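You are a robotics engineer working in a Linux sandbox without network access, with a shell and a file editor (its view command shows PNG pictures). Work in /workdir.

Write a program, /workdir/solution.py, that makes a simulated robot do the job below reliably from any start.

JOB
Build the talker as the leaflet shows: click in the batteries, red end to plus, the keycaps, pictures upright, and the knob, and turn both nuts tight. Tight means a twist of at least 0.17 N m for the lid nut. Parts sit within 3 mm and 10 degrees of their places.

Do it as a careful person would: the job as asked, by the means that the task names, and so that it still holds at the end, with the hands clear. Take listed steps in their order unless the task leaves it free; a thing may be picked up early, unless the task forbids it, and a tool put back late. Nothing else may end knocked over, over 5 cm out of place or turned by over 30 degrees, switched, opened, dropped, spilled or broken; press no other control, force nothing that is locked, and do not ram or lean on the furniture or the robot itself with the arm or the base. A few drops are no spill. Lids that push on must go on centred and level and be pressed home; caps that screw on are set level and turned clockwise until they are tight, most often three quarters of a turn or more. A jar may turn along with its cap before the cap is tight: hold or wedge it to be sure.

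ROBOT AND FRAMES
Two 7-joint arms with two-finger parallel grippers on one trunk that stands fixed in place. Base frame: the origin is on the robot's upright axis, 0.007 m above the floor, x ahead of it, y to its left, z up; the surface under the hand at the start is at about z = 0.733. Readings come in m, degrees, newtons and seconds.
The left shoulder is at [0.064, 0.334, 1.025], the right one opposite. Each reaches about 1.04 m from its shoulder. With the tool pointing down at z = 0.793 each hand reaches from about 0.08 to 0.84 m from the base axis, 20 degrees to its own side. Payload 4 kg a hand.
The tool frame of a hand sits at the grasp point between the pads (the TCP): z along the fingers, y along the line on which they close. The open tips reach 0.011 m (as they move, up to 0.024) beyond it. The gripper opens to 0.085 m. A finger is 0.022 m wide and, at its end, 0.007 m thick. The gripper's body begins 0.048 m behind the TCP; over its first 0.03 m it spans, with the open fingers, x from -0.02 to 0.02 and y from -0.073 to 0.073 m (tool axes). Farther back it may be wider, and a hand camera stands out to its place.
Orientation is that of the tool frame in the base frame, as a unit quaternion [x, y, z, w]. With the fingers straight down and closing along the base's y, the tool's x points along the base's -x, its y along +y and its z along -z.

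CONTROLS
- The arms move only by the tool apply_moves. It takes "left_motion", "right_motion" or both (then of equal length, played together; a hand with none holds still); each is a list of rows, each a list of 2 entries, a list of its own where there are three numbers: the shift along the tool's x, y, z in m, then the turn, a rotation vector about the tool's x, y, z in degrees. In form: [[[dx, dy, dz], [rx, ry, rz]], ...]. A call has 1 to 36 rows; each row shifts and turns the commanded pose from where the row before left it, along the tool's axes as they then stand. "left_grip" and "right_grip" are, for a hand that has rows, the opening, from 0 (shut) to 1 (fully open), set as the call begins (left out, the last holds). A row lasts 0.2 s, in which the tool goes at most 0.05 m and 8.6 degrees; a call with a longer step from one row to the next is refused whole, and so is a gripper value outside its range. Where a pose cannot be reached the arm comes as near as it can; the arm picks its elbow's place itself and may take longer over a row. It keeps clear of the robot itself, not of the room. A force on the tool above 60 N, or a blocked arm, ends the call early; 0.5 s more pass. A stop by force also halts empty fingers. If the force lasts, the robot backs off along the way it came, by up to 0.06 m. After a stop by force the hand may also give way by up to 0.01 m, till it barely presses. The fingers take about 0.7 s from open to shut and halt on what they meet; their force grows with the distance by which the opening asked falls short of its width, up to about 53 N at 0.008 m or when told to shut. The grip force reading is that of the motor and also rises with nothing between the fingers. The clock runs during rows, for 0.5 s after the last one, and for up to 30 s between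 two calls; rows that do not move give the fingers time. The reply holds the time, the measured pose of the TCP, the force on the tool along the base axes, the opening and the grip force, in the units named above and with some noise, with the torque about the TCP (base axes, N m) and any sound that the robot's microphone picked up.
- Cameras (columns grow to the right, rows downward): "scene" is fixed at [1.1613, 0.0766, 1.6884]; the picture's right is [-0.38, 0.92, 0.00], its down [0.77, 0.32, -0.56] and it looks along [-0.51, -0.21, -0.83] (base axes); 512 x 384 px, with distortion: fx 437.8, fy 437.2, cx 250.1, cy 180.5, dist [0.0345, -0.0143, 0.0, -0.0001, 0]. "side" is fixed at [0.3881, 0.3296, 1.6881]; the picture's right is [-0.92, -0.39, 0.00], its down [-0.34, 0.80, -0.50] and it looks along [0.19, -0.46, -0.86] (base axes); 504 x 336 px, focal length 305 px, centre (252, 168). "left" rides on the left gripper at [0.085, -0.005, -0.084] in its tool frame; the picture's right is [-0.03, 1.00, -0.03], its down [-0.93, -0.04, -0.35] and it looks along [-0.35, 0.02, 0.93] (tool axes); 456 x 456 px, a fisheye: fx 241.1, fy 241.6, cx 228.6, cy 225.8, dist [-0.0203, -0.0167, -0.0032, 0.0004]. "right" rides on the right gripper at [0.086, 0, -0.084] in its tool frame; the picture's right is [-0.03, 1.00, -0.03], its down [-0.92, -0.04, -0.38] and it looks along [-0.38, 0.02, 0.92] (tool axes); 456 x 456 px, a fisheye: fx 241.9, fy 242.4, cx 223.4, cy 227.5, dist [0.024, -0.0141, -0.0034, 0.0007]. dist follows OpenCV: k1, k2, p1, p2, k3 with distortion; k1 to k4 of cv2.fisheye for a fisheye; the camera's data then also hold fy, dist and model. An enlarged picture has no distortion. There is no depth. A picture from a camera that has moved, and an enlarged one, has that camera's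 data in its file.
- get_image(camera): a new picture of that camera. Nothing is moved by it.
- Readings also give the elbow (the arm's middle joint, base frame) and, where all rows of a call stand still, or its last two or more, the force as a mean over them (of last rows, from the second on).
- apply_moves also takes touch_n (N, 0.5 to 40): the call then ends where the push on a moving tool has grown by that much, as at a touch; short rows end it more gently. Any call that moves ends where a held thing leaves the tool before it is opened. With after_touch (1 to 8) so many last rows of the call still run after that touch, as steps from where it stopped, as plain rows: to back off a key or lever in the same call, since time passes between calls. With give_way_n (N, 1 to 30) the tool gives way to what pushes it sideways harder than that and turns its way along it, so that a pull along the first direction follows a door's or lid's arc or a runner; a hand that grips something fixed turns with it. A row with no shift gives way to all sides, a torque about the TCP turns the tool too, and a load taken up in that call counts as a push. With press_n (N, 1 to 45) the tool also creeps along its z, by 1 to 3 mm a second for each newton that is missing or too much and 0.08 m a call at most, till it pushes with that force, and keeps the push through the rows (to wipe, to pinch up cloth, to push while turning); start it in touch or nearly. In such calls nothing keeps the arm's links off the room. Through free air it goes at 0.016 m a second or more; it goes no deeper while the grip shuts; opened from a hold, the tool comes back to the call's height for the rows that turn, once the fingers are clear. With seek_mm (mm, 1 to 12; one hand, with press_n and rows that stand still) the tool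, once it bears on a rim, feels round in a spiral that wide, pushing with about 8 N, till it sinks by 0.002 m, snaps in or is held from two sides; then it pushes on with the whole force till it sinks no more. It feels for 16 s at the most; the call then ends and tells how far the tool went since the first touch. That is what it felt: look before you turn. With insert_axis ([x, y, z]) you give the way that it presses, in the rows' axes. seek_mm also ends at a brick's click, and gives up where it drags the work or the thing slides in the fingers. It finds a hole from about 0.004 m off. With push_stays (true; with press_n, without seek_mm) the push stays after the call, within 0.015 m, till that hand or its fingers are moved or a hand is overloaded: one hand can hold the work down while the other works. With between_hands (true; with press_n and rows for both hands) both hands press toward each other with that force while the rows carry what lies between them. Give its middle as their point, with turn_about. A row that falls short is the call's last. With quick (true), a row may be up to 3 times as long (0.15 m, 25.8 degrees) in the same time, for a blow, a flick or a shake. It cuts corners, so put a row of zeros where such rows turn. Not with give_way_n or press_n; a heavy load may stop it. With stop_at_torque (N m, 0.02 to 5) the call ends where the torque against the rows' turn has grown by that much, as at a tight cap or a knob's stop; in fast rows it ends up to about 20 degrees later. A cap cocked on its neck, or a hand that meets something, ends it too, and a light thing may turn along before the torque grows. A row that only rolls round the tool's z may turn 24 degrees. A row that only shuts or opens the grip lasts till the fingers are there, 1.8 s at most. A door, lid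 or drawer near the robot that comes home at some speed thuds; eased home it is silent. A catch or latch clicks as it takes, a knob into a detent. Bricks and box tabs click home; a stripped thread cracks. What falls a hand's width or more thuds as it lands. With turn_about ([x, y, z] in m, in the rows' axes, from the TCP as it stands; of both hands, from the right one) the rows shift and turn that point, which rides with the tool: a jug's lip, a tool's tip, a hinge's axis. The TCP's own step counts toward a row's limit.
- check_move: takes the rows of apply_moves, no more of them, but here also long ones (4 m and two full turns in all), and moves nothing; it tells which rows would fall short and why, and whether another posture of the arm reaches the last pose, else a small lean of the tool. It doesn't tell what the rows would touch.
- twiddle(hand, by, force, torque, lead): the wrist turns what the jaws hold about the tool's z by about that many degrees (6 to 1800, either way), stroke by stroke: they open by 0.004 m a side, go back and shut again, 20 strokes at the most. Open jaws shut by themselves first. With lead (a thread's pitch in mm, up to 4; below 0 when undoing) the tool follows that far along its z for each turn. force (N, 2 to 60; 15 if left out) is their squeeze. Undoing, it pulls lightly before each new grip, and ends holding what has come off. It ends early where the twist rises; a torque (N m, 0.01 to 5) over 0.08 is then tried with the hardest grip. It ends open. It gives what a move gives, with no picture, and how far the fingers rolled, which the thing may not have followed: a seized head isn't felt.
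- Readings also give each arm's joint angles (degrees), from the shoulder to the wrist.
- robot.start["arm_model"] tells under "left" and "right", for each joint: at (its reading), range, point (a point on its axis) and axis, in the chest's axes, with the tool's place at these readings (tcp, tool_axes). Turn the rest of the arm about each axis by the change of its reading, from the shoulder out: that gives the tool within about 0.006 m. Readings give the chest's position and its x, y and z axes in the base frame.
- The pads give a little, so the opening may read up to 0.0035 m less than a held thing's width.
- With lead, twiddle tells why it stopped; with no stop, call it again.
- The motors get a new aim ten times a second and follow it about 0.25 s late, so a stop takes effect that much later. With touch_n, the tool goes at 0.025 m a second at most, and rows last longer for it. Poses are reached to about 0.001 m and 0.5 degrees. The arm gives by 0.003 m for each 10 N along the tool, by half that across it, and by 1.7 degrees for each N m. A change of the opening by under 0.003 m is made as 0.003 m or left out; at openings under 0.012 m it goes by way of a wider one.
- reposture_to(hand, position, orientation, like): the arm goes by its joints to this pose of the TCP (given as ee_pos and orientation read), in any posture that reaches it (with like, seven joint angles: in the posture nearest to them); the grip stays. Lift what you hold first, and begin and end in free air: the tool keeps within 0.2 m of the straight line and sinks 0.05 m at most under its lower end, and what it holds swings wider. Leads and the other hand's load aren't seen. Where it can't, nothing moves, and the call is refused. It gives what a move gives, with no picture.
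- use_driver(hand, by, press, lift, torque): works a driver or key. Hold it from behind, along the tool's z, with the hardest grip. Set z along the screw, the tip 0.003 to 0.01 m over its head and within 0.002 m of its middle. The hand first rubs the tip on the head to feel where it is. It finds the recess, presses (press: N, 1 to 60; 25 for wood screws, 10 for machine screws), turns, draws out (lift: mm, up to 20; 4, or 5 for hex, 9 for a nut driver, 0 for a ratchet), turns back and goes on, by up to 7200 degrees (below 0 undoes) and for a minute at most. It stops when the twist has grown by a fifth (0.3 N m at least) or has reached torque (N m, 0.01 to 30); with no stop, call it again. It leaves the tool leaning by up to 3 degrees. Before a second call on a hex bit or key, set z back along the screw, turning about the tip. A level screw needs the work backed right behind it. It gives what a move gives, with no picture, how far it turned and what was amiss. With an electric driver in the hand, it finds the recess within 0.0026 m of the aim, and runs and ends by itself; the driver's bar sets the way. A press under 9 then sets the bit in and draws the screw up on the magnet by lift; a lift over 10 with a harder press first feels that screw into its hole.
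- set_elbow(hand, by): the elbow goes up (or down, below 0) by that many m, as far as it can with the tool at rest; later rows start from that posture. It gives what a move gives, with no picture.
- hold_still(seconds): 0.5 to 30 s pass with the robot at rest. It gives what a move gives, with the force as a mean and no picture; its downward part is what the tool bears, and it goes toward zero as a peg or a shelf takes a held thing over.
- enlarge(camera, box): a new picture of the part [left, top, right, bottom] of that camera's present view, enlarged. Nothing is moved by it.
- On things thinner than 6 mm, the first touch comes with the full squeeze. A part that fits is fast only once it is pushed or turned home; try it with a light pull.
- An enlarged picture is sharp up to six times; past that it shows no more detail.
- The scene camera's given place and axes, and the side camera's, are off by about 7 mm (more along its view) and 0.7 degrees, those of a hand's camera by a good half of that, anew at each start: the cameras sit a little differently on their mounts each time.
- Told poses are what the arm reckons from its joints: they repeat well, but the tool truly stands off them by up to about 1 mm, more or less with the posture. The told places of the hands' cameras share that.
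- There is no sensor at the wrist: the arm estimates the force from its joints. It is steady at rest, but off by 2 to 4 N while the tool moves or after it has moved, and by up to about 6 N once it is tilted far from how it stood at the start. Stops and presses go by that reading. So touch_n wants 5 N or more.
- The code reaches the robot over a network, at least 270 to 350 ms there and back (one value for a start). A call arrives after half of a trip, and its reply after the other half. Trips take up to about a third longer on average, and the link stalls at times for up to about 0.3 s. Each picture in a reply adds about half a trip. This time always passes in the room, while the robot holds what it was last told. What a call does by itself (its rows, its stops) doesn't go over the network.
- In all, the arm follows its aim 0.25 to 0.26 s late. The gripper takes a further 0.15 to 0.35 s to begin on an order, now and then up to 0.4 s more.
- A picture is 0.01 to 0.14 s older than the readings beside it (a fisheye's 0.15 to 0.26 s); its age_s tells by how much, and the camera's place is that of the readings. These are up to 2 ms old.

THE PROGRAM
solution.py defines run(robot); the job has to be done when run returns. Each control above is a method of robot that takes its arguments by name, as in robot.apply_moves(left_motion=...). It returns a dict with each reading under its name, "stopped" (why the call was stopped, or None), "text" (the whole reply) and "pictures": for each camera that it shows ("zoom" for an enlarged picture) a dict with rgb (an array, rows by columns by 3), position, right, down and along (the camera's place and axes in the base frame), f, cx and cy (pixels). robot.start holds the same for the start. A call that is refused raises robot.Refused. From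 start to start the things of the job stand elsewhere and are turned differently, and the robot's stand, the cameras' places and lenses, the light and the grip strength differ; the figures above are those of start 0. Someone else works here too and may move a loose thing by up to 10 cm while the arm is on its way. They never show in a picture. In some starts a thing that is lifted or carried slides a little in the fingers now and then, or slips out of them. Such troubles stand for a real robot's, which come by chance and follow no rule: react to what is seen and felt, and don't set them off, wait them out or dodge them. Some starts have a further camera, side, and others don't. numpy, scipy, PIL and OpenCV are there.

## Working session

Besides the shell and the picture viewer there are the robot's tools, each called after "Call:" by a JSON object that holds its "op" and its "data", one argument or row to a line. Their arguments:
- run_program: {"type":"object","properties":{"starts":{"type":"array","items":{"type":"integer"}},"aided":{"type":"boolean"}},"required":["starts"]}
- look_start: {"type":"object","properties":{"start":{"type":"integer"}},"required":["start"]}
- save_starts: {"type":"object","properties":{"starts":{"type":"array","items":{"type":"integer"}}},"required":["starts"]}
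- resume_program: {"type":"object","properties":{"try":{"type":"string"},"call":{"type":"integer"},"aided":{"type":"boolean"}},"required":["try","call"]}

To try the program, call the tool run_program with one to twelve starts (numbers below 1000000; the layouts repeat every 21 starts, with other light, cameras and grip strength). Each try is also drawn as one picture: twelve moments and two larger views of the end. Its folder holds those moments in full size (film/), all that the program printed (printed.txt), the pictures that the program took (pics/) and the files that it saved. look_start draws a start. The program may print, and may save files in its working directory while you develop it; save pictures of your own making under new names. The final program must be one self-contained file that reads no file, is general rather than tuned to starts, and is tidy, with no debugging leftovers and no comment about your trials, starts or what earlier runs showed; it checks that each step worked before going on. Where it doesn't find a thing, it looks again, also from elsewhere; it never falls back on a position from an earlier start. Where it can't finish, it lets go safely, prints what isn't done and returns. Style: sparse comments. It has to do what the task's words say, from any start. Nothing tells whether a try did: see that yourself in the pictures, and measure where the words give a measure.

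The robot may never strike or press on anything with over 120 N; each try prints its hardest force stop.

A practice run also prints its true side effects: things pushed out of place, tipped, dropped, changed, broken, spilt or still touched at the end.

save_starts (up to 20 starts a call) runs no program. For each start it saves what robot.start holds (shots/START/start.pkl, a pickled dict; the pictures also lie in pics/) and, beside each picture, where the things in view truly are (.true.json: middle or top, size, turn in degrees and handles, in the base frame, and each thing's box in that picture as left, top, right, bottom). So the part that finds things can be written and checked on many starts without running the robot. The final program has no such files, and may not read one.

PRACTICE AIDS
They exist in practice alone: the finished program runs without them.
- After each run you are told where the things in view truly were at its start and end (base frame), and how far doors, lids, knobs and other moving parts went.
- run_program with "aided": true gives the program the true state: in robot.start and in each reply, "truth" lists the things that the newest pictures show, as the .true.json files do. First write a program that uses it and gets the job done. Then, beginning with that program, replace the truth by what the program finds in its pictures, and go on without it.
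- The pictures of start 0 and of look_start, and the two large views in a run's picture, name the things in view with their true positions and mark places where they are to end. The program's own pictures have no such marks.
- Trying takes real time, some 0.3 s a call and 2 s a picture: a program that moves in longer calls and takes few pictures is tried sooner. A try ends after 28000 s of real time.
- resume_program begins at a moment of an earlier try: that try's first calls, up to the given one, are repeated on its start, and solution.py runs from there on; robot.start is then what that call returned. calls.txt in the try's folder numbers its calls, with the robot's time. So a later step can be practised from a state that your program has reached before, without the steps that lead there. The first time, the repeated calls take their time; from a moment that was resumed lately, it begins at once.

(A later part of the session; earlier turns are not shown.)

```bash
cd /workdir && cat src/40_arm.py src/50_parts.py src/60_bench.py
```

```text
# ---------------------------------------------------------------- the arms

UPPER_ARM, FOREARM, HAND = 420.8, 314.4, 309.5
OPEN = 85.0
STILL = [[0, 0, 0], [0, 0, 0]]


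def tool(place, spin, tilt=0.0):
    """Fingers down and camera toward spin, then the fingers tilted toward the camera's side."""
    return flat(*place, spin) @ FLIP @ turned(y=tilt)


def spin_and_lean(pose):
    lean = unit(np.cross(pose[:3, 2], UP)) * (180 - tilt_of(pose))
    spin = yaw_of(turned(*-lean) @ pose)
    return spin, moved(flat(yaw=-spin), lean)


def tip_depth(width):
    return np.sqrt(57.5 ** 2 - (width / 2 - 5.5) ** 2) - 33


def finger_boxes(width):
    half, tip = width / 2, tip_depth(width)
    boxes = [block(0, 0, 40, width + 62, -80, tip - 52)]
    for side in (-1, 1):
        boxes += [block(0, side * (half + 3.5), 22, 7, tip - 7, tip),
                  block(0, side * (half + 7), 22, 14, tip - 39, tip - 7),
                  block(0, side * (half + 16), 30, 32, tip - 52, tip - 37)]
    return boxes


def hand_boxes(width):
    return [*finger_boxes(width), block(0, 0, 76, 90, -135, -78), block(72, 0, 86, 70, -140, -62),
            block(-50, 0, 30, 60, -135, -85), block(32, 0, 166, 100, -330, -135)]


def wrist_of(poses):
    return poses[..., :3, 3] - HAND * poses[..., :3, 2]


def rows_of(poses):
    changes = np.array([six_of(inv(a) @ b) for a, b in zip(poses, poses[1:])])
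    return (changes.reshape(-1, 2, 3) / [[1000], [1]]).tolist()


def fisheye_spots(picture, camera, points):
    local = moved(inv(camera), points)
    off = np.hypot(local[..., 0], local[..., 1]) + 1e-9
    angle = np.arctan2(off, local[..., 2])
    bent = angle * np.polyval([*picture['dist'][::-1], 1], angle ** 2)
    return (local[..., :2] * (bent / off)[..., None] * (picture['f'], picture['fy'])
            + (picture['cx'], picture['cy']))


class Arm:
    def __init__(self, robot, side):
        self.robot, self.side = robot, side
        self.sign = 1 if side == 'right' else -1
        self.shoulder = 1000 * np.array(robot.start['chest position']) + (60, -330 * self.sign, 0)
        self.read(robot.start)
        self.aim = self.pose
        self.lens = robot.get_image(camera=side)['pictures'][side]
        self.mount = inv(self.pose) @ camera_pose(self.lens)
        self.mount_error = np.eye(4)
        self.parked = tool((340, -270 * self.sign, 960), 0)
        self.load = self.held = None
        self.clicked = False

    def read(self, reply):
        def reading(name):
            return np.array(reply[f'{self.side}_{name}'])

        self.pose = frame(1000 * reading('ee_pos'), Rotation.from_quat(reading('orientation')).as_matrix())
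        self.width, self.joints = 1000 * float(reading('width')), reading('joint angles')
        self.squeeze = float(reading('finger_force'))
        return reply

    def heading(self, point):
        return bearing(point[:2] - self.shoulder[:2])

    def drawn_in(self, pose, distance):
        return flat(*distance * unit(self.shoulder[:2] - wrist_of(pose)[:2])) @ pose

    def posture(self, poses):
        """The joint angles in radians, as the right arm counts them, with the elbow straight up."""
        x, y, z = (wrist_of(poses) - self.shoulder).T
        cosine = (x * x + y * y + z * z - UPPER_ARM ** 2 - FOREARM ** 2) / (2 * UPPER_ARM * FOREARM)
        swing, elbow = np.arctan2(y, x), np.arccos(np.clip(cosine, -1, 1))
        lift = (np.arctan2(np.hypot(x, y), z)
                - np.arctan2(FOREARM * np.sin(elbow), UPPER_ARM + FOREARM * np.cos(elbow)))
        hand = Rotation.from_euler('zy', -np.array([swing, lift + elbow]).T).as_matrix() @ poses[..., :3, :3]
        return np.array([swing, lift, 0 * x, elbow, -np.arctan2(hand[..., 1, 2], hand[..., 0, 2]),
                         np.arccos(hand[..., 2, 2]), np.arctan2(hand[..., 2, 1], hand[..., 2, 0])])

    def strain(self, poses, airspace):
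        """How ill tool poses suit the arm: infinite out of reach, high where a joint leaves the
        airspace or where the hand comes near the forearm's line, at which the wrist flips over."""
        swing, lift, _, elbow, twist, bend, roll = self.posture(poses)
        wrist = wrist_of(poses)
        span = norm(wrist - self.shoulder, axis=-1)
        swing = swing - FOREARM * np.sin(elbow) * np.sin(roll / 3) / span
        joint = self.shoulder[:2] + (UPPER_ARM * np.sin(lift) * np.array([np.cos(swing), np.sin(swing)])).T
        outside = -np.minimum(airspace.depth(joint), airspace.depth(wrist))
        slack = np.degrees(np.arccos(poses[..., 2, 2].clip(-1)) - lift - elbow)
        twist, bend, roll = np.degrees(np.abs([twist, bend, roll]))
        excess = np.array([2 * (roll - 130), 3 * (span - 695), 5 * (outside - 30), 8 * (12 - slack)])
        reached = (330 < span) & (span < 722) & (twist < 75) & (12 < bend) & (bend < 112) & (roll < 160)
        return np.where(reached, roll / 8 + excess.clip(0).sum(0), np.inf)

    def joints_for(self, pose):
        return np.degrees(self.posture(pose)) * np.resize((self.sign, 1), 7)

    def is_twisted(self):
        """Tells whether the wrist has flipped over or the elbow has sunk to one side."""
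        sunk = (self.joints[2] + self.joints[6] / 3) * np.sin(np.radians(self.joints[1]))
        return abs(self.joints[4] - self.joints_for(self.pose)[4]) > 90 or abs(sunk) > 30

    def reposture(self, pose):
        self.read(self.robot.reposture_to(
            hand=self.side, position=list(pose[:3, 3] / 1000), like=list(self.joints_for(pose)),
            orientation=list(Rotation.from_matrix(pose[:3, :3]).as_quat())))
        self.aim = self.pose

    def steps(self, start, end, speed):
        """Poses on the way: the wrist swings about the shoulder and rolls without passing its stop."""
        def values(pose):
            spin, lean = spin_and_lean(pose)
            way = (wrist_of(pose) - self.shoulder)[:2]
            return [bearing(way), norm(way), bearing(way) + wrap(spin - bearing(way)), pose[2, 3], *lean]

        def pose_of(heading, radius, spin, height, *lean):
            wrist = self.shoulder + radius * flat(yaw=heading)[:3, 0]
            pose = flat(*wrist, spin) @ turned(*lean) @ FLIP @ flat(z=HAND)
            return raised(pose, height - pose[2, 3])

        way = abs(np.subtract(values(end), values(start)))
        for count in itertools.count(int(max(5 * norm(end[:3, 3] - start[:3, 3]) / speed, way[2] / 8.4)) + 2):
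            poses = [pose_of(*step) for step in np.linspace(values(start), values(end), count)]
            if (norm(rows_of(poses), axis=2) < (0.049, 8.5)).all():
                return poses[1:]

    def play(self, rows, width=None, **options):
        options[f'{self.side}_motion'] = rows
        if width is not None:
            options[f'{self.side}_grip'] = float(np.clip(width / OPEN, 0, 1))
        reply = self.read(self.robot.apply_moves(**options))
        self.clicked |= any(word in str(reply.get('heard')) for word in ('snap', 'click'))
        lag = six_of(inv(self.aim) @ self.pose)
        lost = reply['stopped'] or 'press_n' in options or norm(lag[:3]) > 3 or norm(lag[3:]) > 2
        self.aim = self.pose if lost else self.aim @ nudge(0.25 * lag)
        if self.load:
            part = self.load.part
            part.pose = self.pose @ self.held
            if self.width < 5 or 'left the tool' in str(reply['stopped']):
                raise Trouble(f'the {part.name} slipped out of the fingers')
        return reply

    def move(self, *targets, speed=240, rest=1, **options):
        poses = [self.aim]
        for target in targets:
            poses += self.steps(poses[-1], target, speed)
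        poses += [poses[-1]] * rest
        for first in range(0, len(poses) - 1, 36):
            part = poses[first:first + 37]
            self.aim = part[-1]
            reply = self.play(rows_of(part), **options)
            if reply['stopped']:
                break
        return reply

    def go(self, *targets, **options):
        """A move through free air, which has to arrive."""
        stopped = self.move(*targets, **options)['stopped']
        if stopped or norm(self.pose[:3, 3] - targets[-1][:3, 3]) > 15:
            raise Trouble(f'the {self.side} hand did not arrive: {stopped}')

    def lower(self, *targets):
        """Goes down gently; tells how far above the last target the hand came to rest."""
        self.move(*targets, touch_n=8, rest=0)
        return self.pose[2, 3] - targets[-1][2, 3]

    def press(self, force):
        """The arm yields outward as it pushes down, so the push is aimed a little inward."""
        way = -60 * UP - 15 * flat(yaw=self.heading(self.pose[:3, 3]))[:3, 0]
        self.move(frame(way) @ self.aim, touch_n=force, rest=0)

    def seek(self):
        self.play([STILL] * 6, press_n=10, seek_mm=3, insert_axis=list(-self.pose[2, :3]))

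    def grip(self, width):
        return self.play([STILL], width)

    def twiddle(self, angle):
        """One stroke on a nut, which ends with open fingers; tells whether it was stopped."""
        reply = self.read(self.robot.twiddle(hand=self.side, by=angle, lead=1.0, torque=0.08))
        self.aim = self.pose
        return bool(reply['stopped'])

    def rise(self, height=45):
        self.move(raised(self.aim, height), speed=120)

    def let_go(self, gap):
        self.load = None
        self.grip(self.width + 2 * gap)
        self.rise()

    def screens(self):
        return [(self.pose, finger_boxes(self.width))]

    def look(self, point, radius):
        """An enlarged picture of a ball in space."""
        camera = self.pose @ self.mount @ self.mount_error
        ray = unit(point - camera[:3, 3])
        side = unit(np.cross(ray, camera[:3, 1]))
        rim = point + radius * np.array([side, -side, np.cross(ray, side), np.cross(side, ray)])
        spots = fisheye_spots(self.lens, camera, rim)
        size = self.lens['rgb'].shape[0]
        half = int(np.clip(np.ptp(spots, axis=0).max() / 2, size / 12, size / 3))
        left, top = np.clip(spots.mean(0), half + 20, size - half - 20).astype(int) - half
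        picture = self.enlarge((left, top, left + 2 * half, top + 2 * half))
        return View(picture, self.mount_error, self.screens())

    def find(self, part, guess, slack, depth=0):
        view = self.look(part.shape.middle(guess), part.shape.radius + 16)
        if self.load and self.load.part is not part:
            view.screens.append((self.pose @ self.held, grown(self.load.part.shape.solids, 1)))
        share, pose = view.locate(part.shape, guess, 10, 10, slack)
        if depth:
            share, pose = max([(share, pose), *view.sweep(part.shape, pose, depth, slack)],
                              key=lambda fit: fit[0] - norm((fit[1] - guess)[:3, 3] * (0.04, 0.04, 0.02)))
        if share < CONFIRMED:
            raise Trouble(f'the {part.name} is not where it was expected')
        return pose

    def find_load(self):
        self.held = inv(self.pose) @ self.find(self.load.part, self.pose @ self.held, LOOSE, depth=8)

    def enlarge(self, box):
        box = np.clip(box, 0, self.lens['rgb'].shape[0]).astype(int).tolist()
        return self.robot.enlarge(camera=self.side, box=box)['pictures']['zoom']

    def scan(self):
        """One wide, sharp picture, pasted together from enlarged ones at one exposure."""
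        tile, focal, centre = 380, 760.0, np.array([760.0, 400 - 960 * self.mount[0, 2]])
        whole = self.robot.get_image(camera=self.side)['pictures'][self.side]
        rgb = np.zeros((3 * tile, 4 * tile, 3), np.uint8)
        for top, left in itertools.product(range(0, 3 * tile, tile), range(0, 4 * tile, tile)):
            rows, columns = np.mgrid[top:top + tile, left:left + tile]
            slopes = (np.dstack([columns, rows]) + 0.5 - centre) / focal
            spots = fisheye_spots(whole, np.eye(4), np.dstack([slopes, np.ones_like(rows)]))
            part = self.enlarge([*spots.min((0, 1)) - 2, *spots.max((0, 1)) + 3])
            sharp = sampled(part['rgb'], slopes * part['f'] + (part['cx'], part['cy']) - 0.5)
            gain = np.median((sampled(whole['rgb'], spots - 0.5) + 1) / (sharp + 1), (0, 1))
            rgb[rows, columns] = np.clip(sharp * gain, 0, 255)
        return View(dict(whole, rgb=rgb, f=focal, cx=centre[0], cy=centre[1]),
                    self.mount_error, self.screens())

    def viewpoint(self, point, distance, spin, tilt):
        """The tool pose whose camera looks at the point from that distance."""
        pose = tool((0, 0, 0), spin, tilt)
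        return frame(point - moved(pose @ self.mount, (0, 0, distance))) @ pose
# ---------------------------------------------------------------- the parts and how to hold them

TILTS = (0, 8, -8, 15, -15, 22, -22, 29, -29, 36, 43, 50)
SEAT_GAP, PICK_GAP = 2.5, 6.0
STROKE = 50  # the fingers can turn a nut this far without meeting a keycap
BOARD_SEAT, LID_SEAT = flat(0, BOARD_Y, 11.7), flat(z=12.4)

Grasp = namedtuple('Grasp', 'pose width spin tilt')


def grasps(tip, width, spins, spots=((0, 0),)):
    """Tool poses in the part's frame, with the fingers' lowest corners at the height tip."""
    found = []
    for spot, spin, tilt in itertools.product(spots, spins, TILTS):
        heel = 11 * np.sin(np.radians(tilt))
        pose = flat(*spot, tip, spin) @ tool((heel, 0, abs(heel)), 0, tilt) @ flat(z=-tip_depth(width))
        found.append(Grasp(pose, width, spin, tilt))
    return found


class Part:
    """Its seat is a pose in the case; higher than entry above that it touches nothing."""

    def __init__(self, name, shape, grasps=(), seat=None, entry=0, steepest=0, clicks=False):
        self.name, self.shape, self.grasps = name, shape, grasps
        self.seat, self.entry, self.steepest, self.clicks = seat, entry, steepest, clicks
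        self.pose = self.seatable = None

    @property
    def tops(self):
        return moved(self.pose, self.shape.tops)

    def goes_in_with(self, grasp, tops):
        return (abs(grasp.tilt) <= self.steepest and (self.shape is not NUT or grasp.spin % 180 == 0)
                and overlap(self.seat @ grasp.pose, hand_boxes(grasp.width + 2 * SEAT_GAP), tops) < 0)


def names(parts):
    return ', '.join(part.name for part in parts)


def empty_case():
    return Part('case', CASE, grasps(7.5, 3.7, (0, 180), list(itertools.product((-50, 0, 50), (-88, 88))))
                + grasps(7.5, 3.7, (90, 270), list(itertools.product((-106, 106), (-55, 22)))))


def parts_in_order():
    sides, around = range(0, 360, 90), range(0, 360, 30)
    cell = grasps(-4.6, 14.1, (0, 180)) + grasps(-5.4, 49.7, (90, 270))
    handle = grasps(28.5, 14, (0, 180), [(0, 28)]) + grasps(24, 76, (90, 270), [(0, 28)])
    parts = [
        *(Part('battery', CELL, cell, flat(*slot, 17.45), entry=14, steepest=15, clicks=True) for slot in SLOTS),
        Part('speaker', SPEAKER, grasps(10, 38, around), flat(*RING, 5.9), entry=10, steepest=36),
        Part('board', BOARD, grasps(4, 15.6, sides, SWITCHES[1::3]), BOARD_SEAT, entry=11, steepest=29),
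        *(Part(f'{name} keycap', KEYCAPS[name], grasps(3.5, 36, sides), BOARD_SEAT @ flat(*switch, 12.3),
               entry=9, steepest=15, clicks=True) for name, switch in zip(KEYS, SWITCHES)),
        Part('lid', LID, handle, LID_SEAT, entry=24, steepest=43),
        *(Part('nut', NUT, grasps(3, 24, around), flat(*stud, 34, STROKE / 2), entry=10) for stud in STUDS),
        Part('knob', KNOB, grasps(4.5, 25.5, around), flat(*SHAFT, 33), entry=13, steepest=22, clicks=True)]
    tops = CASE.tops
    for part in parts:
        part.seatable = np.array([part.goes_in_with(grasp, tops) for grasp in part.grasps])
        tops = np.vstack([tops, moved(part.seat, part.shape.tops)])
    return parts
# ---------------------------------------------------------------- what lies where

STATIONS = [((510, -300, 1170), (510, 210, 1170)), ((460, -470, 1120), (440, 60, 1120)),
            ((620, -170, 1090), (620, 260, 1090))]


def arch(values):
    """The lowest profile that rises once and falls once, a step ahead of the values."""
    values = ndimage.maximum_filter1d(np.maximum(values, 0.0), 3)
    return np.minimum(np.maximum.accumulate(values), np.maximum.accumulate(values[::-1])[::-1])


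class Bench:
    """Keeps track of the things on the table and moves the hands clear of them."""

    def __init__(self, robot):
        self.arms = [Arm(robot, 'right'), Arm(robot, 'left')]
        self.case, self.loose, self.fitted = empty_case(), parts_in_order(), []
        self.height = 740.0
        self.clutter = np.zeros((0, 3))
        self.ground = self.airspace = self.first_yaw = None

    def obstacles(self, *but):
        return np.vstack([self.clutter] + [part.tops for part in (self.case, *self.loose)
                                           if part.pose is not None and part not in but])

    def travel(self, arm, target, width=None, margin=None):
        for other in self.arms:
            if other is not arm and apart(other.pose, other.parked) > 20:
                self.park(other)
        if arm.is_twisted() and not arm.load:
            self.park(arm)
        arm.go(*self.route(arm, target, width or 0, margin or (12 if arm.load else 30)), width=width)

    def park(self, arm):
        arm.move(*self.route(arm, arm.parked, 0, 40), rest=0)
        if arm.is_twisted() or abs(arm.joints[2]) > 30:
            arm.reposture(arm.parked)

    def route(self, arm, target, width, margin):
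        """A way over low things, drawn toward the shoulder where it meets tall ones."""
        tops = self.obstacles(arm.load and arm.load.part)
        bodies = [(np.eye(4), grown(hand_boxes(max(arm.width, width)), 5))]
        if arm.load:
            bodies.append((arm.held, grown(arm.load.part.shape.solids, (8, 8, 0))))

        def lift(pose):
            return max(overlap(pose @ offset, boxes, tops) for offset, boxes in bodies) + margin

        def pull(pose):
            return next((by for by in range(0, 200, 20) if lift(arm.drawn_in(pose, by)) < 80), 0)

        steps = [arm.pose, *arm.steps(arm.pose, target, 170)]
        pulls = arch([pull(pose) for pose in steps])
        if pulls.any():
            steps = [arm.pose, *map(arm.drawn_in, steps, pulls), target]
        return [*map(raised, steps, arch([min(lift(pose), 80) for pose in steps])), target]

    def calibrate(self):
        """Looks at the case from several sides to learn how the cameras sit and how high the table is."""
        for arm, station in zip(self.arms, STATIONS[0]):
            arm.reposture(tool(station, 0, 22))
        views = [arm.look(np.array([700, 0.5 * arm.pose[1, 3], self.height]), 400) for arm in self.arms]
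        for stations in STATIONS:
            share, self.case.pose = best_of(fit for view in views
                                            for fit in view.sweep(CASE, view.hunt(CASE, self.height)[1], 24))
            if share > CONFIRMED:
                break
            views = self.scans(stations)
        else:
            raise Trouble('the case is not to be seen')
        self.height = np.mean([self.calibrate_arm(arm) for arm in self.arms[::-1]])

    def calibrate_arm(self, arm):
        for _ in range(3):
            sightings = []
            for turn, tilt, distance in ((0, 15, 380), (60, 42, 300), (75, 8, 280), (-70, 8, 280)):
                middle = self.case.pose[:3, 3]
                pose = arm.viewpoint(middle, distance, arm.heading(middle) + arm.sign * turn, tilt)
                while norm(wrist_of(pose) - arm.shoulder) > 690:
                    pose = arm.drawn_in(pose, 10)
                self.travel(arm, pose, OPEN)
                view = arm.look(middle, 165)
                _, pose = view.locate(CASE, self.case.pose, 105, 12)
                share, pose = best_of(view.sweep(CASE, pose, 4 if sightings else 24))
                if share > CONFIRMED:
                    sightings.append((view, pose))
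                    self.case.pose = levelled(pose, pose[2, 3])
            if len(sightings) == 4:
                mount_error, pose, discord = fit_mount(sightings, CASE)
                if discord < 2:
                    arm.mount_error, self.case.pose = mount_error, pose
                    return pose[2, 3]
        raise Trouble(f'the {arm.side} camera gives no steady view of the case')

    def scans(self, stations):
        views = []
        for arm, station in zip(self.arms, stations):
            self.travel(arm, tool(station, 0, 22), 0)
            views.append(arm.scan())
        return views

    def take_stock(self):
        views = self.scans(STATIONS[0])
        missing = self.survey([self.case, *self.loose], views)
        if missing:
            raise Trouble(f'not to be seen: {names(missing)}')
        outline = np.vstack([moved(part.pose, part.shape.footprint) for part in (self.case, *self.loose)])
        self.ground, self.first_yaw = Area(outline), yaw_of(self.case.pose)
        self.airspace = Area(np.vstack([outline, *(arm.shoulder for arm in self.arms)]))
        self.map_clutter(views)

    def survey(self, missing, views=None):
        """Looks all over the table for these parts; gives those that are not to be seen."""
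        for stations in STATIONS:
            if missing:
                missing, views = self.identify(missing, views or self.scans(stations)), None
        return missing

    def on_table(self, part, pose):
        return levelled(pose, self.height + part.shape.rest)

    def is_perched(self, part):
        return part.pose[2, 3] > self.height + part.shape.rest + 2.5

    def identify(self, wanted, views):
        """Finds parts, first where they lay, then anywhere; gives those that are still missing."""
        def screen(part):
            for view in views:
                view.screens.append((part.pose, grown([part.shape.bounds], 4)))

        def spotted(part, find):
            fits = []
            for view in views:
                share, pose = find(view)
                if share > FOUND:
                    fits.append((share - apart(pose, view.pose) / 1500, pose))
                    if fits[-1][0] > 0.6:
                        break
            if fits:
                part.pose = self.on_table(part, best_of(fits)[1])
                screen(part)
            return bool(fits)

        for part in (self.case, *self.loose):
            if part not in wanted:
                screen(part)
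        wanted = [part for part in sorted(wanted, key=lambda part: not part.shape.big) if part.pose is None
                  or not spotted(part, lambda view: view.locate(part.shape, self.on_table(part, part.pose), 8, 8))]
        return [part for part in wanted
                if not spotted(part, lambda view: view.hunt(part.shape, self.height + part.shape.rest))]

    def map_clutter(self, views):
        """Takes sharp edges that belong to no part for other things, and long ones at the back for tall."""
        x, y = np.mgrid[340:1100:2, -850:850:2]
        places = np.dstack([x, y, np.full(x.shape, self.height)])
        edges, blank = np.zeros((2, *x.shape), bool)
        for view in views:
            patch, clear = view.flatten(places, view.image)
            sharp = norm(cv2.GaussianBlur(patch, (0, 0), 0.7) - cv2.GaussianBlur(patch, (0, 0), 1.6), axis=2) > 5
            edges |= clear & sharp
            blank |= ndimage.binary_erosion(clear & ~sharp, iterations=2)
        for part in (self.case, *self.loose):
            outline = Area(moved(part.pose, part.shape.footprint), 26 if part.shape.big else 10)
            edges[edges] = outline.depth(places[edges]) < 0
        labels, _ = ndimage.label(ndimage.binary_dilation(edges, iterations=2))
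        lengths = np.array([0] + [2 * norm(labels[box].shape) for box in ndimage.find_objects(labels)])
        length = lengths[labels] * edges
        behind = np.maximum.accumulate((length > 320) & ~blank & (x > 780)).cumsum(0)
        heights = ndimage.maximum_filter(np.where(behind, 25 + 4.5 * behind, 12 * (length > 45)), 3)
        tops = (places + heights[..., None] * UP)[::3, ::3][heights[::3, ::3] > 0]
        self.clutter = tops[self.ground.depth(tops) > -150]

    def sight(self, arm, part):
        """Takes a close look at a part on the table."""
        pose = arm.find(part, part.pose, LYING)
        yaw = yaw_of(part.pose if part.shape.round else pose)
        part.pose = flat(*pose[:2, 3], self.height + part.shape.rest, yaw)
```

```bash
cd /workdir && cat src/70_plan.py; cat dev/dbg.py dev/wrap.py dev/skip.py dev/drop.py dev/ed.py dev/lg.sh dev/sm.sh
```

```text
# ---------------------------------------------------------------- choosing hands, grasps and places
# Holds are tables of costs, with a row for each arm and a column for each grasp of a part.

EASY, DETOUR, AWKWARD = 90, 150, 200


def kept(part, holds):
    """The cheapest of the holds that each hold can turn into without letting go."""
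    if not part.shape.round:
        return holds
    by_spin = holds.reshape(*holds.shape[:-1], -1, len(TILTS))
    return np.tile(by_spin.min(-2), by_spin.shape[-2])


def least(holds):
    return holds.min((-2, -1))


class Planner(Bench):
    def strains(self, hands):
        return np.stack([arm.strain(hands.reshape(-1, 4, 4), self.airspace).reshape(hands.shape[:-2])
                         + 3 * (240 - norm(hands[..., :2, 3] - other.parked[:2, 3], axis=-1)).clip(0)
                         for arm, other in itertools.permutations(self.arms)], -2)

    def efforts(self, part, poses):
        hands = raised(poses[..., None, :, :] @ np.array([grasp.pose for grasp in part.grasps]), 35)
        return self.strains(hands) + [abs(grasp.tilt) + 40 * (grasp.width > 45) for grasp in part.grasps]

    def tour(self, point, distance):
        """Points a camera at a point from one side after another; gives the arm each time."""
        hands = np.array([self.arms[0].viewpoint(point, distance, spin, tilt)
                          for spin in range(0, 360, 20) for tilt in (0, 10, 22, 34, 44)])
        ways, tops = (hands @ self.arms[0].mount)[:, :3, 2], self.obstacles()
        costs = self.strains(hands) + [10 * max(overlap(hand, hand_boxes(OPEN), tops) + 30, 0) for hand in hands]
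        for _ in range(4):
            side, index = np.unravel_index(costs.argmin(), costs.shape)
            if costs[side, index] < AWKWARD:
                self.travel(self.arms[side], hands[index], OPEN)
                yield self.arms[side]
                costs[:, ways @ ways[index] > np.cos(np.radians(20))] = np.inf
                costs[side] -= 20

    def holds(self, part, pose, *ignored, allowed=True):
        costs = np.where(allowed, self.efforts(part, pose), np.inf)
        tops = self.obstacles(part, *ignored)
        tops = tops[norm(tops[:, :2] - pose[:2, 3], axis=1) < part.shape.radius + 180]
        for index in np.flatnonzero(costs.min(0) < np.inf):
            grasp = part.grasps[index]
            boxes = hand_boxes(grasp.width + 2 * PICK_GAP) + finger_boxes(grasp.width)
            depth = overlap(pose @ grasp.pose, grown(boxes, (2, 2, 0)), tops)
            if part is self.case:
                depth = max(depth, overlap(grasp.pose, hand_boxes(grasp.width + 2 * PICK_GAP), part.shape.tops))
            if depth > 0:
                costs[:, index] += AWKWARD + 10 * depth
        return costs

    def seat_holds(self, part, case_pose):
        return self.holds(part, case_pose @ part.seat, self.case, allowed=part.seatable)

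    def choose(self, part, starts, ends):
        """The arm that is to move the part, and its grasps at the start and at the end."""
        side, first = np.unravel_index((starts + kept(part, ends)).argmin(), starts.shape)
        arm, grasp = self.arms[side], part.grasps[first]
        last = (kept(part, self.only(arm, part, grasp)) + ends)[side].argmin()
        return arm, grasp, part.grasps[last]

    def only(self, arm, part, grasp):
        return np.where(np.outer([other is arm for other in self.arms],
                                 [other is grasp for other in part.grasps]), 0, np.inf)

    def free_places(self, part, lane):
        shape = part.shape
        crowd = KDTree(self.obstacles(part)[:, :2])
        cover = lattice(*shape.bounds * (1, 1, 0), 20) * (0.8 if shape.round else 1)
        spots = lattice((380, -800, 0), (900, 800, 0), 20)
        spots = spots[self.ground.depth(spots) > shape.size[1] / 2 - 40]
        for turn in [0] if shape.round else range(0, 360, 30):
            pose = flat(0, 0, self.height + shape.rest, yaw_of(self.case.pose) + turn)
            points = spots[:, None] + moved(pose, cover)
            room = crowd.query(points[..., :2], distance_upper_bound=40)[0].min(1)
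            if lane:
                room = np.minimum(room, 8 - lane.depth(points).max(1))
            free = (room > (15 if shape.big else 26)) & (self.ground.depth(points).min(1) > -40)
            yield from (frame(spot) @ pose for spot in spots[free])

    def stopover(self, part, picks, case_pose, lane=None):
        """Where to set a part down so that it is then easy to take to its seat, and the holds there."""
        picks, seats = kept(part, picks), kept(part, self.seat_holds(part, case_pose))

        def cost(holds, places):
            way = sum(norm(places[..., :2, 3] - end[:2, 3], axis=-1) for end in (part.pose, case_pose))
            onward = np.minimum(least(holds + seats), 2 * (AWKWARD + least(holds)))
            return least(picks + holds) + onward + way / 10

        places = np.array(list(self.free_places(part, lane)))
        hopes = [hope for first in range(0, len(places), 400) for batch in [places[first:first + 400]]
                 for hope in cost(self.efforts(part, batch), batch)]
        best, lowest = None, np.inf
        for index in np.argsort(hopes)[:80]:
            if hopes[index] + 20 < lowest:
                holds = self.holds(part, places[index])
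                if cost(holds, places[index]) < lowest:
                    best, lowest = (places[index], holds), cost(holds, places[index])
        if best is None:
            raise Trouble(f'there is no room to set the {part.name} down')
        return best

    def lanes(self):
        """Places that the case can slide to, each with its lane and the parts that lie in that."""
        start = self.case.pose
        for x, y, turn in itertools.product(range(-220, 61, 20), range(-210, 211, 30), range(-24, 25, 12)):
            place = flat(start[0, 3] + x, start[1, 3] + y, self.height, self.first_yaw + turn)
            if self.ground.depth(moved(place, CASE.footprint)).min() > -40:
                lane = Area(np.vstack([moved(start, 0.98 * CASE.footprint), moved(place, 1.1 * CASE.footprint)]))
                if (lane.depth(self.clutter) < 0).all():
                    yield place, lane, [part for part in self.loose if lane.depth(part.tops).max() > 0]

    def best_lane(self, part):
        """The slide that brings the part's seat within reach and leaves the least work for later."""
        lanes = list(self.lanes())
        places = np.array([place for place, _, _ in lanes]).reshape(-1, 4, 4)
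        costs = np.array([norm(six_of(inv(self.case.pose) @ place) * (1, 1, 0, 0, 0, 4)) / 150
                          + sum(5 if other.shape.big else 1.5 for other in blockers)
                          for place, _, blockers in lanes])
        for other in self.loose:
            picks = self.holds(other, other.pose)
            seats = np.where(other.seatable, self.efforts(other, places @ other.seat), np.inf)
            indirect = least(kept(other, picks) + seats) >= least(picks) + least(seats) + DETOUR
            costs += np.where(least(seats) < EASY, indirect + least(seats) / 400, np.inf if other is part else 1.7)
        grips = self.holds(self.case, self.case.pose)
        for index in np.argsort(costs)[:np.count_nonzero(costs < np.inf)]:
            place, _, blockers = lanes[index]
            if least(grips + self.holds(self.case, place, *blockers)) < least(grips) + DETOUR:
                return lanes[index]
        raise Trouble(f'the place of the {part.name} cannot be brought within reach')
# ---- dev only
import pickle,time,re,builtins
np.set_printoptions(suppress=True,precision=2,linewidth=200)
def ps(T): return f"[{T[0,3]:.2f} {T[1,3]:.2f} {T[2,3]:.2f} yaw {yaw_of(T):.2f} tilt {min(tilt_of(T),180-tilt_of(T)):.2f}]"
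def log(*a):
    with open('log.txt','a') as f: builtins.print(*a,file=f)
def shape_name(sh):
    for k,v in {**globals(),**KEYCAPS}.items():
        if v is sh: return k
    return 'other'
_T0=time.time();_N=[0];_Z=[0];_CALL=[0]
def overlay(v,shape,T,txt):
    im=v.rgb.copy()
    e=shape.seen_from(moved(inv(T),v.eye));P=moved(T,e[:,:3]);P=P[v.shows(P)]
    for u in v.project(P): cv2.circle(im,(int(u[0]*16),int(u[1]*16)),12,(255,0,255),-1,cv2.LINE_AA,4)
    cv2.putText(im,txt,(4,16),0,.5,(255,255,0),1)
    return im
_locate=View.locate
def locate(self,shape,guess,reach,swing,slack=LYING):
    q,T=_locate(self,shape,guess,reach,swing,slack)
    if _QUIET[0] or self.size[0]>1000: return q,T
    _LG[0]=guess;_N[0]+=1;n=shape_name(shape)
    log(f'   fit{_N[0]} {n} q={q:.2f}',ps(T),'d',six_of(inv(guess)@T))
    cv2.imwrite(f'fit{_N[0]:03d}_{n}.jpg',overlay(self,shape,T,f'{_N[0]} {n} {q:.2f}')[...,::-1],[1,92])
    with open('fits.pkl','ab') as f: pickle.dump(dict(n=_N[0],shape=n,call=self.call,fix=inv(self.told)@self.pose,screens=self.screens,guess=guess,reach=reach,swing=swing,slack=slack,q=q,T=T),f)
    return q,T
View.locate=locate
_QUIET=[0];_hunt=View.hunt
def hunt(self,shape,*a):
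    _QUIET[0]=1;q,T=_hunt(self,shape,*a);_QUIET[0]=0
    log(f'   hunt {shape_name(shape)} q={q:.2f}',ps(T));return q,T
View.hunt=hunt
_sweep=View.sweep
def sweep(self,shape,*a):
    was=_QUIET[0];_QUIET[0]=1;fits=_sweep(self,shape,*a);_QUIET[0]=was
    q,T=best_of(fits) if shape is CASE else max(fits,key=lambda fit: fit[0] - norm((fit[1] - _LG[0])[:3, 3] * (0.04, 0.04, 0.02)))
    if was: return fits
    log(f'   gauge q={q:.2f}',ps(T),'d',six_of(inv(_LG[0])@T))
    if self.size[0]<1000: cv2.imwrite(f'fit{_N[0]:03d}_g.jpg',overlay(self,shape,T,f'{_N[0]} g {q:.2f}')[...,::-1],[1,92])
    return fits
_LG=[np.eye(4)]
View.sweep=sweep
_rummage=View.rummage
def rummage(self,shape,guess,taken):
    t=time.time();_QUIET[0]=1;q,T=_rummage(self,shape,guess,taken);_QUIET[0]=0
    _N[0]+=1;n=shape_name(shape)
    key={'CELL':'battery','NUT':'nut','KNOB':'knob','SPEAKER':'speaker','LID':'talker lid','BOARD':'board'}.get(n,n+' keycap')
    tr=[(np.round(np.array(t['centre'])*1e3),t['yaw'],t.get('tilt')) for k,v in TRUTH.items() if key in k and 'rest' not in k for t in v]
    tr=sorted(tr,key=lambda t:norm(t[0][:2]-guess[:2,3]))[:1]
    log(f'   rum{_N[0]} {n} q={q:.2f}',ps(T),'guess',guess[:2,3].round(),'truth',*(tr[0] if tr else ()),f'{time.time()-t:.0f}s')
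    cv2.imwrite(f'rum{_N[0]:03d}_{n}.jpg',overlay(self,shape,T,f'{_N[0]} {n} {q:.2f}')[...,::-1],[1,92])
    with open('rums.pkl','ab') as f: pickle.dump(dict(n=_N[0],shape=n,call=self.call,fix=inv(self.told)@self.pose,screens=self.screens,guess=guess,taken=taken,q=q,T=T,truth=tr),f)
    return q,T
View.rummage=rummage
_vinit=View.__init__
def vinit(self,picture,*a,**k):
    _vinit(self,picture,*a,**k);self.call=picture.get('call')
View.__init__=vinit
TRUTH={}
class Spy:
    def __init__(s,robot):
        s._r=robot;s.start=robot.start;s.Refused=robot.Refused;s.note(robot.start)
    def note(s,o):
        if o.get('truth'):
            for n in {t['name'] for t in o['truth']}: TRUTH[n]=[t for t in o['truth'] if t['name']==n]
    def __getattr__(s,name):
        def f(**k):
            _CALL[0]+=1
            o=getattr(s._r,name)(**k);s.note(o)
            if name=='enlarge': o['pictures']['zoom']['call']=_Z[0];_Z[0]+=1
            h=k.get('hand') or ('left' if 'left_motion' in k else 'right')
            if h+'_ee_pos' in o:
                T=frame(np.array(o[h+'_ee_pos'])*1e3,Rotation.from_quat(o[h+'_orientation']).as_matrix())
                opt={a:(len(b) if 'motion' in a else b if isinstance(b,bool) else np.round(b,3).tolist()) for a,b in k.items() if a not in('hand','like','position','orientation')}
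                ex={a:b for a,b in o.items() if not a.startswith(('left_','right_','chest','left joints','right joints')) and a not in('text','time_s','truth','pictures') and b}
                log(_CALL[0],o['time_s'],f'({time.time()-_T0:.0f})',name[:5],h[0],*[f'{a.split("_")[-1] if a.startswith(h) else a}={b}' for a,b in opt.items()],ps(T),'F',o[h+'_ft_force'],'M',o[h+'_wrist_torque'],'w',round(o[h+'_width']*1e3,1),o[h+'_finger_force'],'j3,7',o[h+'_joint angles'][2],o[h+'_joint angles'][6],*np.round(o[h+'_elbow'][:2],3),ex or '',[l for l in o['text'].split('\n') if ':' not in l and l.strip()] or '')
            return o
        return f
def true_pose(t,z): return flat(t['centre'][0]*1e3,t['centre'][1]*1e3,z,t['yaw'])

_scan=Arm.scan;_S=[0]
def scan(self):
    v=_scan(self);_S[0]+=1
    cv2.imwrite(f'scan{_S[0]}.png',v.rgb[...,::-1])
    pickle.dump(dict(side=self.side,told=v.told,fix=self.mount_error,f=v.focal,c=v.centre+.5,screens=v.screens),open(f'scan{_S[0]}.pkl','wb'))
    log('scan',_S[0],f'({time.time()-_T0:.0f})')
    return v
Arm.scan=scan
# ---- dev only: run with logging
import builtins,traceback
def print(*a):
    builtins.print(*a);log('PRINT',*a)
    _TR.append(a)
    if len(_TR)>=MAXTR: raise RuntimeError('dev abort')
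_TR=[];MAXTR=6
for _n in ('take','set_down','slide_case','seat','click_in','straddle','examine','tighten','inspect','clear_hands','survey','calibrate','right','shift'):
    if hasattr(Builder,_n):
        def _w(f,n=_n):
            def g(self,*a,**k):
                log('##',n,*[x.name if isinstance(x,Part) else x.side if isinstance(x,Arm) else f'spin{x.spin} tilt{x.tilt} w{x.width}' if isinstance(x,Grasp) else '' for x in a],f'call {_CALL[0]}')
                return f(self,*a,**k)
            return g
        setattr(Builder,_n,_w(getattr(Builder,_n)))
_advance=Builder.advance
def _adv(self,part):
    st={k:v for k,v in self.__dict__.items() if k!='arms'}
    def pk(p): return dict(pose=p.pose,seat=p.seat,name=p.name)
    st=dict(height=self.height,clutter=self.clutter,ground=self.ground.sides,airspace=self.airspace.sides,first_yaw=self.first_yaw,
            case=self.case.pose,loose=[pk(p) for p in self.loose],fitted=list(_FITTED),mounts=[a.mount_error for a in self.arms])
    pickle.dump(st,open(f'state_{_CALL[0]:04d}.pkl','wb'))
    log(f'#### advance {part.name} call {_CALL[0]}')
    return _advance(self,part)
Builder.advance=_adv
_FITTED=[];_joined=Shape.joined
def _j(self,other,pose):
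    _FITTED.append(pose);return _joined(self,other,pose)
Shape.joined=_j
_run=run
def run(robot):
    try: _run(Spy(robot))
    except Exception: builtins.print(traceback.format_exc()[-600:] if len(_TR)<MAXTR else "dev abort")
# ---- dev only: no nut run-down
def _tg(self,arm,part,grasp):
    arm.load=None;arm.twiddle(STROKE)
    with contextlib.suppress(Trouble): self.sight(arm,self.case)
    arm.rise()
Builder.tighten=_tg
_insp=Builder.inspect
Builder.inspect=lambda self,arm,part:self.count_in(part,part.seat) if part.shape is NUT else _insp(self,arm,part)
# ---- dev only: lets parts fall now and then
MAXTR=14;_go=Arm.go;_RNG=[];PDROP=0.22
def _g(self,*targets,**k):
    if not _RNG: _RNG.append(np.random.default_rng(int(abs(self.mount[0,3])*1e4+abs(self.mount[1,3])*1e6)))
    if self.load and len(targets)>3 and _RNG[0].random()<PDROP:
        n=int(_RNG[0].integers(1,len(targets)+1))
        _go(self,*targets[:n],**k)
        load,self.load=self.load,None
        self.move(*(targets[n:n+4] or targets[-1:]),width=self.width+8)
        self.grip(0);load.part.pose=self.pose@self.held;self.load=load
        raise Trouble(f'INJECTED drop of {load.part.name} at {n}/{len(targets)}')
    return _go(self,*targets,**k)
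Arm.go=_g
def sub(f,a,b,n=1):
    f=f if '/' in f else __import__('glob').glob(f'/workdir/src/{f}*')[0]
    s=open(f).read();assert s.count(a)>=1,(f,a);assert n==0 or s.count(a)==1,('many',f,a);open(f,'w').write(s.replace(a,b))
#!/bin/bash
sed -e 's/ j3,7 [-0-9. ]*/ /' -e 's/apply \([rl]\) /\1 /' -e 's/motion=//' -e 's/insert_axis=[^]]*]//' -e 's/ ([0-9]*)//' -e 's/ M \[[^]]*\]//' -e 's/\([0-9]\.[0-9]\)[0-9] /\1 /g' -e 's/\([0-9]\.[0-9]\)[0-9]\]/\1]/g' -e 's/ yaw / y/' -e 's/ tilt / t/' -e 's/,//g' -e 's/  */ /g' /workdir/runs/$1_start$2/log.txt | sed -e "s/{'stopped': \"stopped in row \([0-9]*\)[^\"]*as was asked[^\"]*\" 'stopped[^\"]*\"[^\"]*\"/{STOP\1/" -e "s/'stopped': \"stopped in row \([0-9]*\)[^\"]*as was asked[^\"]*\"/STOP\1/" | cut -c1-220
#!/bin/bash
# summary of odd things in runs
for d in /workdir/runs/$1_start${2:-*}; do echo "== $(basename $d)"; python3 - <<PY
import re,glob
ctx=''
for l in open('$d/log.txt'):
    l=l.strip()
    if l.startswith('## '): ctx=l[3:]
    m=re.search(r'q=([\d.]+)',l);o=None
    if l.startswith('PRINT'): o=l[:170]
    elif l.startswith(('## slide','## push','## right','## retr')): o=' '
    elif 'seek' in l: o='seek '+l[l.find('{'):][30:110]
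    elif 'repos' in l and 'calib' not in ctx: o=l[:40]
    elif "'heard'" in l and 'snap' not in l: o=l[l.find("'heard"):][:50]
    elif l.startswith('rum'): o=re.sub(' +',' ',l)
    elif 'touch_n=40' in l: o='push '+('snap' if 'snap' in l else 'NO SNAP')
    elif 'blocked' in l or 'reach' in l: o=l[:12]+l[l.find('{'):][:110]
    elif m and not l.startswith('hunt') and 'calib' not in ctx:
        d=[float(x) for x in l[l.rfind('[')+1:-1].split()]
        if float(m[1])<.55 or (l.startswith('gauge') and max(map(abs,d))>2.6) or (not ctx.startswith('take') and max(map(abs,d[:3]))>3.5): o=re.sub(' +',' ',l[:l.find('[')]+l[l.rfind('d ['):])
    if o: print(' ',ctx,'|',o)
PY
done
```

```bash
cd /workdir && cat src/80_job.py
```

```text
# ---------------------------------------------------------------- the job

HOVER = 45
CLICK_FORCE = 38
TIGHT = 0.45  # N m; well above the twist asked for, as the reading is rough
NUT_OPENING = 32

Load = namedtuple('Load', 'part grasp')


class Builder(Planner):
    def __init__(self, robot):
        super().__init__(robot)
        self.troubles = Trouble, robot.Refused
        self.handled = None

    def take(self, arm, part, grasp):
        self.handled = part
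        self.travel(arm, raised(part.pose @ grasp.pose, HOVER), grasp.width + 2 * PICK_GAP)
        if not self.is_perched(part):
            self.sight(arm, part)
        hand = part.pose @ grasp.pose
        if arm.lower(raised(hand, HOVER - 8), hand) > (6 if self.is_perched(part) else 3):
            raise Trouble(f'the fingers met something above the {part.name}')
        arm.grip(0)
        if not max(grasp.width - 4, 1) < arm.width < grasp.width + (8 if self.is_perched(part) else 3):
            raise Trouble(f'the fingers missed the {part.name}')
        arm.held = inv(arm.pose) @ part.pose

    def lift(self, arm, part, grasp):
        self.take(arm, part, grasp)
        arm.load = Load(part, grasp)
        arm.go(raised(arm.pose, 20), rest=0)

    def aim(self, arm, goal):
        """The tool pose that brings the held part to the goal."""
        shape, pose = arm.load.part.shape, arm.pose @ arm.held
        if shape.round:
            goal = flat(*goal[:3, 3], yaw_of(pose))
        if tilt_of(pose) < (1 if shape.big else 5):
            pose = levelled(pose, pose[2, 3])
        return goal @ inv(pose) @ arm.pose

    def set_down(self, arm, place, grasp, margin=None):
        part, leeway = arm.load.part, 14
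        self.travel(arm, raised(place @ grasp.pose, 25), margin=margin)
        with contextlib.suppress(Trouble):
            arm.find_load()
            leeway = 7
        hand = self.aim(arm, place)
        if arm.lower(raised(hand, 18), raised(hand, -0.5)) > leeway:
            self.clutter = np.vstack([self.clutter, moved(place, part.shape.tops)])
            raise Trouble(f'something lies where the {part.name} was to be set down')
        part.pose = place
        arm.let_go(PICK_GAP)

    def shift(self, part, case_pose, lane=None, margin=None):
        picks = self.holds(part, part.pose)
        place, holds = self.stopover(part, picks, case_pose, lane)
        arm, first, last = self.choose(part, picks, holds)
        self.lift(arm, part, first)
        self.set_down(arm, place, last, margin)

    def slide_case(self, part):
        case = self.case
        place, lane, blockers = self.best_lane(part)
        for other in blockers:
            self.shift(other, place, lane)
        arm, grasp, _ = self.choose(case, self.holds(case, case.pose), self.holds(case, place))
        self.take(arm, case, grasp)
        arm.move(place @ inv(arm.held), speed=50, touch_n=15)
        case.pose = self.on_table(case, arm.pose @ arm.held)
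        arm.let_go(PICK_GAP)
        self.sight(arm, case)

    def seat_of(self, part):
        return self.case.pose @ part.seat

    def seat(self, arm, grasp):
        part = arm.load.part
        for _ in range(3):
            self.travel(arm, raised(self.seat_of(part) @ grasp.pose, part.entry + 22))
            arm.find_load()
            if part.shape is not LID:
                self.sight(arm, self.case)
            hand = self.aim(arm, self.seat_of(part))
            arm.clicked = False
            arm.lower(raised(hand, part.entry + 18), raised(hand, -2))
            if part.shape is not CELL and arm.pose[2, 3] > hand[2, 3] + 4 and not arm.clicked:
                arm.seek()
            if arm.clicked or arm.pose[2, 3] < hand[2, 3] + (8 if part.shape is CELL else 4):
                return
            arm.rise(25)
        raise Trouble(f'the {part.name} does not go into its place')

    def click_in(self, arm, part):
        """Presses the held part home; where the fingers slide on it, pushes on its middle instead."""
        axes, arm.load = arm.pose[:3, :3], None
        if not arm.clicked:
            arm.press(CLICK_FORCE)
        arm.let_go(SEAT_GAP)
        heel = np.clip(120 * axes[2, 0], -10, 10)
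        for x, y in ((0, 0), (3, 0), (-3, 0), (0, 2), (0, -2)):
            if not arm.clicked:
                self.sight(arm, self.case)
                top = moved(self.seat_of(part), (0, 0, part.shape.bounds[1, 2]))
                hand = frame(top, axes) @ flat(heel + x, y, -tip_depth(0))
                arm.grip(0)
                arm.lower(raised(hand, 15), hand)
                arm.press(CLICK_FORCE + 2)
                arm.rise()
        if not arm.clicked:
            raise Trouble(f'the {part.name} does not click')
        self.count_in(part, part.seat)

    def straddle(self, arm, part, grasp):
        """Brings the open fingers down round a nut that sits on its stud."""
        self.travel(arm, raised(self.seat_of(part) @ grasp.pose, 35), NUT_OPENING, margin=12)
        self.sight(arm, self.case)
        hand = self.seat_of(part) @ grasp.pose
        if arm.lower(raised(hand, 25), raised(hand, -1.5)) > 5:
            raise Trouble('the fingers met something above the nut')

    def tighten(self, arm, part, grasp):
        """Runs the nut down; for the last bit a push holds the talker still on the table."""
        arm.load, firm = None, 0
        for _ in range(50):
            before = self.case.pose
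            stopped = arm.twiddle(STROKE)
            with contextlib.suppress(Trouble):
                self.sight(arm, self.case)
            firm = firm + 1 if stopped or yaw_of(inv(self.case.pose) @ before) > 6 else 0
            if abs(six_of(inv(before) @ self.case.pose)).max() < 2:
                self.case.pose = before
            arm.go(raised(self.seat_of(part) @ grasp.pose, -1.5), width=NUT_OPENING, rest=0)
            if firm:
                arm.grip(0)
                if arm.width < 18:
                    break
                arm.play([STILL] * 3 + [[[0, 0, 0], [0, 0, 2.5]]] * 14,
                         press_n=min(0.45 * arm.squeeze, 15), stop_at_torque=TIGHT)
                arm.let_go(4)
                if firm == 2:
                    return
                self.straddle(arm, part, grasp)
        raise Trouble('a nut does not get tight')

    def inspect(self, arm, part):
        """Looks whether the part sits right, if need be from several sides."""
        whole = Part('talker', self.case.shape.joined(part.shape, part.seat))
        arm.grip(OPEN)
        for eye in itertools.chain([arm], self.tour(self.seat_of(part)[:3, 3], 240)):
            with contextlib.suppress(Trouble):
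                case = eye.find(whole, self.case.pose, LYING)
                pose = inv(case) @ eye.find(part, case @ part.seat, *((LOOSE, 8) if part.shape.big else (SEATED,)))
                off = six_of(inv(part.seat) @ pose)
                if (max(norm(off[:3]), case[2, 3] - self.height) < (2.8 if part.shape.big else 2.2)
                        and norm(off[3:5 if part.shape.round else 6]) < 1.5):
                    self.case.pose = self.on_table(self.case, case)
                    self.count_in(part, levelled(pose, part.seat[2, 3]) if part.shape.big else part.seat)
                    return
        raise Trouble(f'the {part.name} does not sit right')

    def count_in(self, part, pose):
        """From here on the part is a piece of the case."""
        self.loose.remove(part)
        self.fitted.append(part)
        self.case.shape = self.case.shape.joined(part.shape, pose)
        if part.shape is BOARD:
            for other in self.loose[:len(KEYS)]:
                other.seat = pose @ inv(BOARD_SEAT) @ other.seat
        if part.shape is LID:
            self.case.grasps = [grasp._replace(pose=pose @ grasp.pose) for grasp in part.grasps]

    def is_on_stud(self, part):
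        return part.shape is NUT and apart(part.pose, self.seat_of(part)) < 3.5

    def advance(self, part):
        """Does the next thing that it takes to get the part into its place."""
        picks, seats = self.holds(part, part.pose), self.seat_holds(part, self.case.pose)
        arm, first, last = self.choose(part, picks, seats)
        if self.is_on_stud(part):
            self.straddle(arm, part, last)
            self.fasten(arm, part, last)
        elif least(seats) > DETOUR:
            self.slide_case(part)
        elif least(picks + kept(part, seats)) >= least(picks) + least(seats) + DETOUR:
            self.shift(part, self.case.pose)
        else:
            if part.shape is LID:  # once in the hand, it hides the case
                self.travel(arm, raised(self.seat_of(part) @ last.pose, HOVER), OPEN)
                self.sight(arm, self.case)
            self.lift(arm, part, first)
            self.seat(arm, last)
            self.fasten(arm, part, last)

    def fasten(self, arm, part, grasp):
        if part.clicks:
            self.click_in(arm, part)
            return
        if part.shape is NUT:
            self.tighten(arm, part, grasp)
        else:
            arm.let_go(SEAT_GAP)
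        self.inspect(arm, part)

    def share_out(self):
        """Of two like parts, gives each seat the one that is easier to bring there."""
        twins = self.loose[:2]
        if len(twins) == 2 and twins[0].shape is twins[1].shape and not self.is_perched(twins[0]):
            picks = [self.holds(part, part.pose) for part in twins]
            seats = [kept(part, self.seat_holds(part, self.case.pose)) for part in twins]
            costs = least(np.array(picks)[:, None] + seats).clip(0, 2 * AWKWARD)
            if costs[::-1].trace() < costs.trace():
                twins[0].pose, twins[1].pose = twins[1].pose, twins[0].pose

    def fit_next(self):
        part = self.loose[0]
        for _ in range(5):
            self.share_out()
            self.advance(part)
            if part in self.fitted:
                return
        raise Trouble(f'there is no way to bring the {part.name} to its place')

    def clear_hands(self):
        for arm in self.arms:
            load, arm.load = arm.load, None
            if load:
                arm.grip(0)
            if load and arm.width > 5:
                arm.load = load
                arm.rise(25)
                picks = self.only(arm, *load)
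                place, holds = self.stopover(load.part, picks, self.case.pose)
                self.set_down(arm, place, self.choose(load.part, picks, holds)[2], margin=30)
            elif arm.pose[2, 3] < self.height + 130:
                arm.let_go(SEAT_GAP)

    def examine(self, part):
        """Looks for a part near its last place until two views agree on where and how high it lies."""
        shape, guess = part.shape, self.on_table(part, part.pose)
        others = [other.shape.middle(other.pose if other in self.loose else self.seat_of(other))
                  for other in self.loose + self.fitted if other is not part and not (shape.big or other.shape.big)]
        sightings = []
        for arm in self.tour(guess[:3, 3] + 25 * UP, 340 if shape.big else 260):
            view = arm.look(guess[:3, 3] + 25 * UP, shape.radius + 90)
            share, pose = view.rummage(shape, guess, np.reshape(others, (-1, 3)))
            if share < CONFIRMED:
                continue
            for eye, fit in sightings:
                middle, miss = meeting([eye, view.eye], [shape.middle(fit[1]), shape.middle(pose)])
                best_share, best = best_of([fit, (share, pose)])
                if miss < 1.5 and best_share > FOUND:
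                    best = best if shape.big else levelled(best, 0)
                    part.pose = frame(middle - shape.middle(best)) @ best
                    if not self.is_perched(part):
                        part.pose = self.on_table(part, part.pose)
                    return True
            sightings.append((view.eye, (share, pose)))
        return False

    def recover(self):
        """Empties the hands, finds everything anew, and picks up what has fallen onto other things."""
        self.clear_hands()
        part = self.handled
        found = part in self.loose and self.examine(part)
        missing = self.survey([other for other in (self.case, *self.loose) if not (found and other is part)])
        if found and self.is_perched(part) and not self.is_on_stud(part):
            self.shift(part, self.case.pose, margin=30)
        if part in missing or self.loose[0] in missing:
            raise Trouble(f'not to be seen: {names(missing)}')

    def persist(self, step, remedy=None):
        for attempt in range(10):
            try:
                if attempt and remedy:
                    remedy()
                step()
                return
            except self.troubles as trouble:
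                print(f'Trying again: {trouble}')
        raise Trouble('ten tries did not do it')

    def build(self):
        self.persist(self.calibrate)
        self.persist(self.take_stock)
        while self.loose:
            self.persist(self.fit_next, self.recover)


def run(robot):
    builder = Builder(robot)
    try:
        builder.build()
        print('The talker is built.')
    except Trouble as trouble:
        print(f'Giving up: {trouble}. Not fitted: {names(builder.loose)}.')
        with contextlib.suppress(*builder.troubles):
            builder.clear_hands()
    for arm in builder.arms:
        with contextlib.suppress(*builder.troubles):
            builder.park(arm)
```

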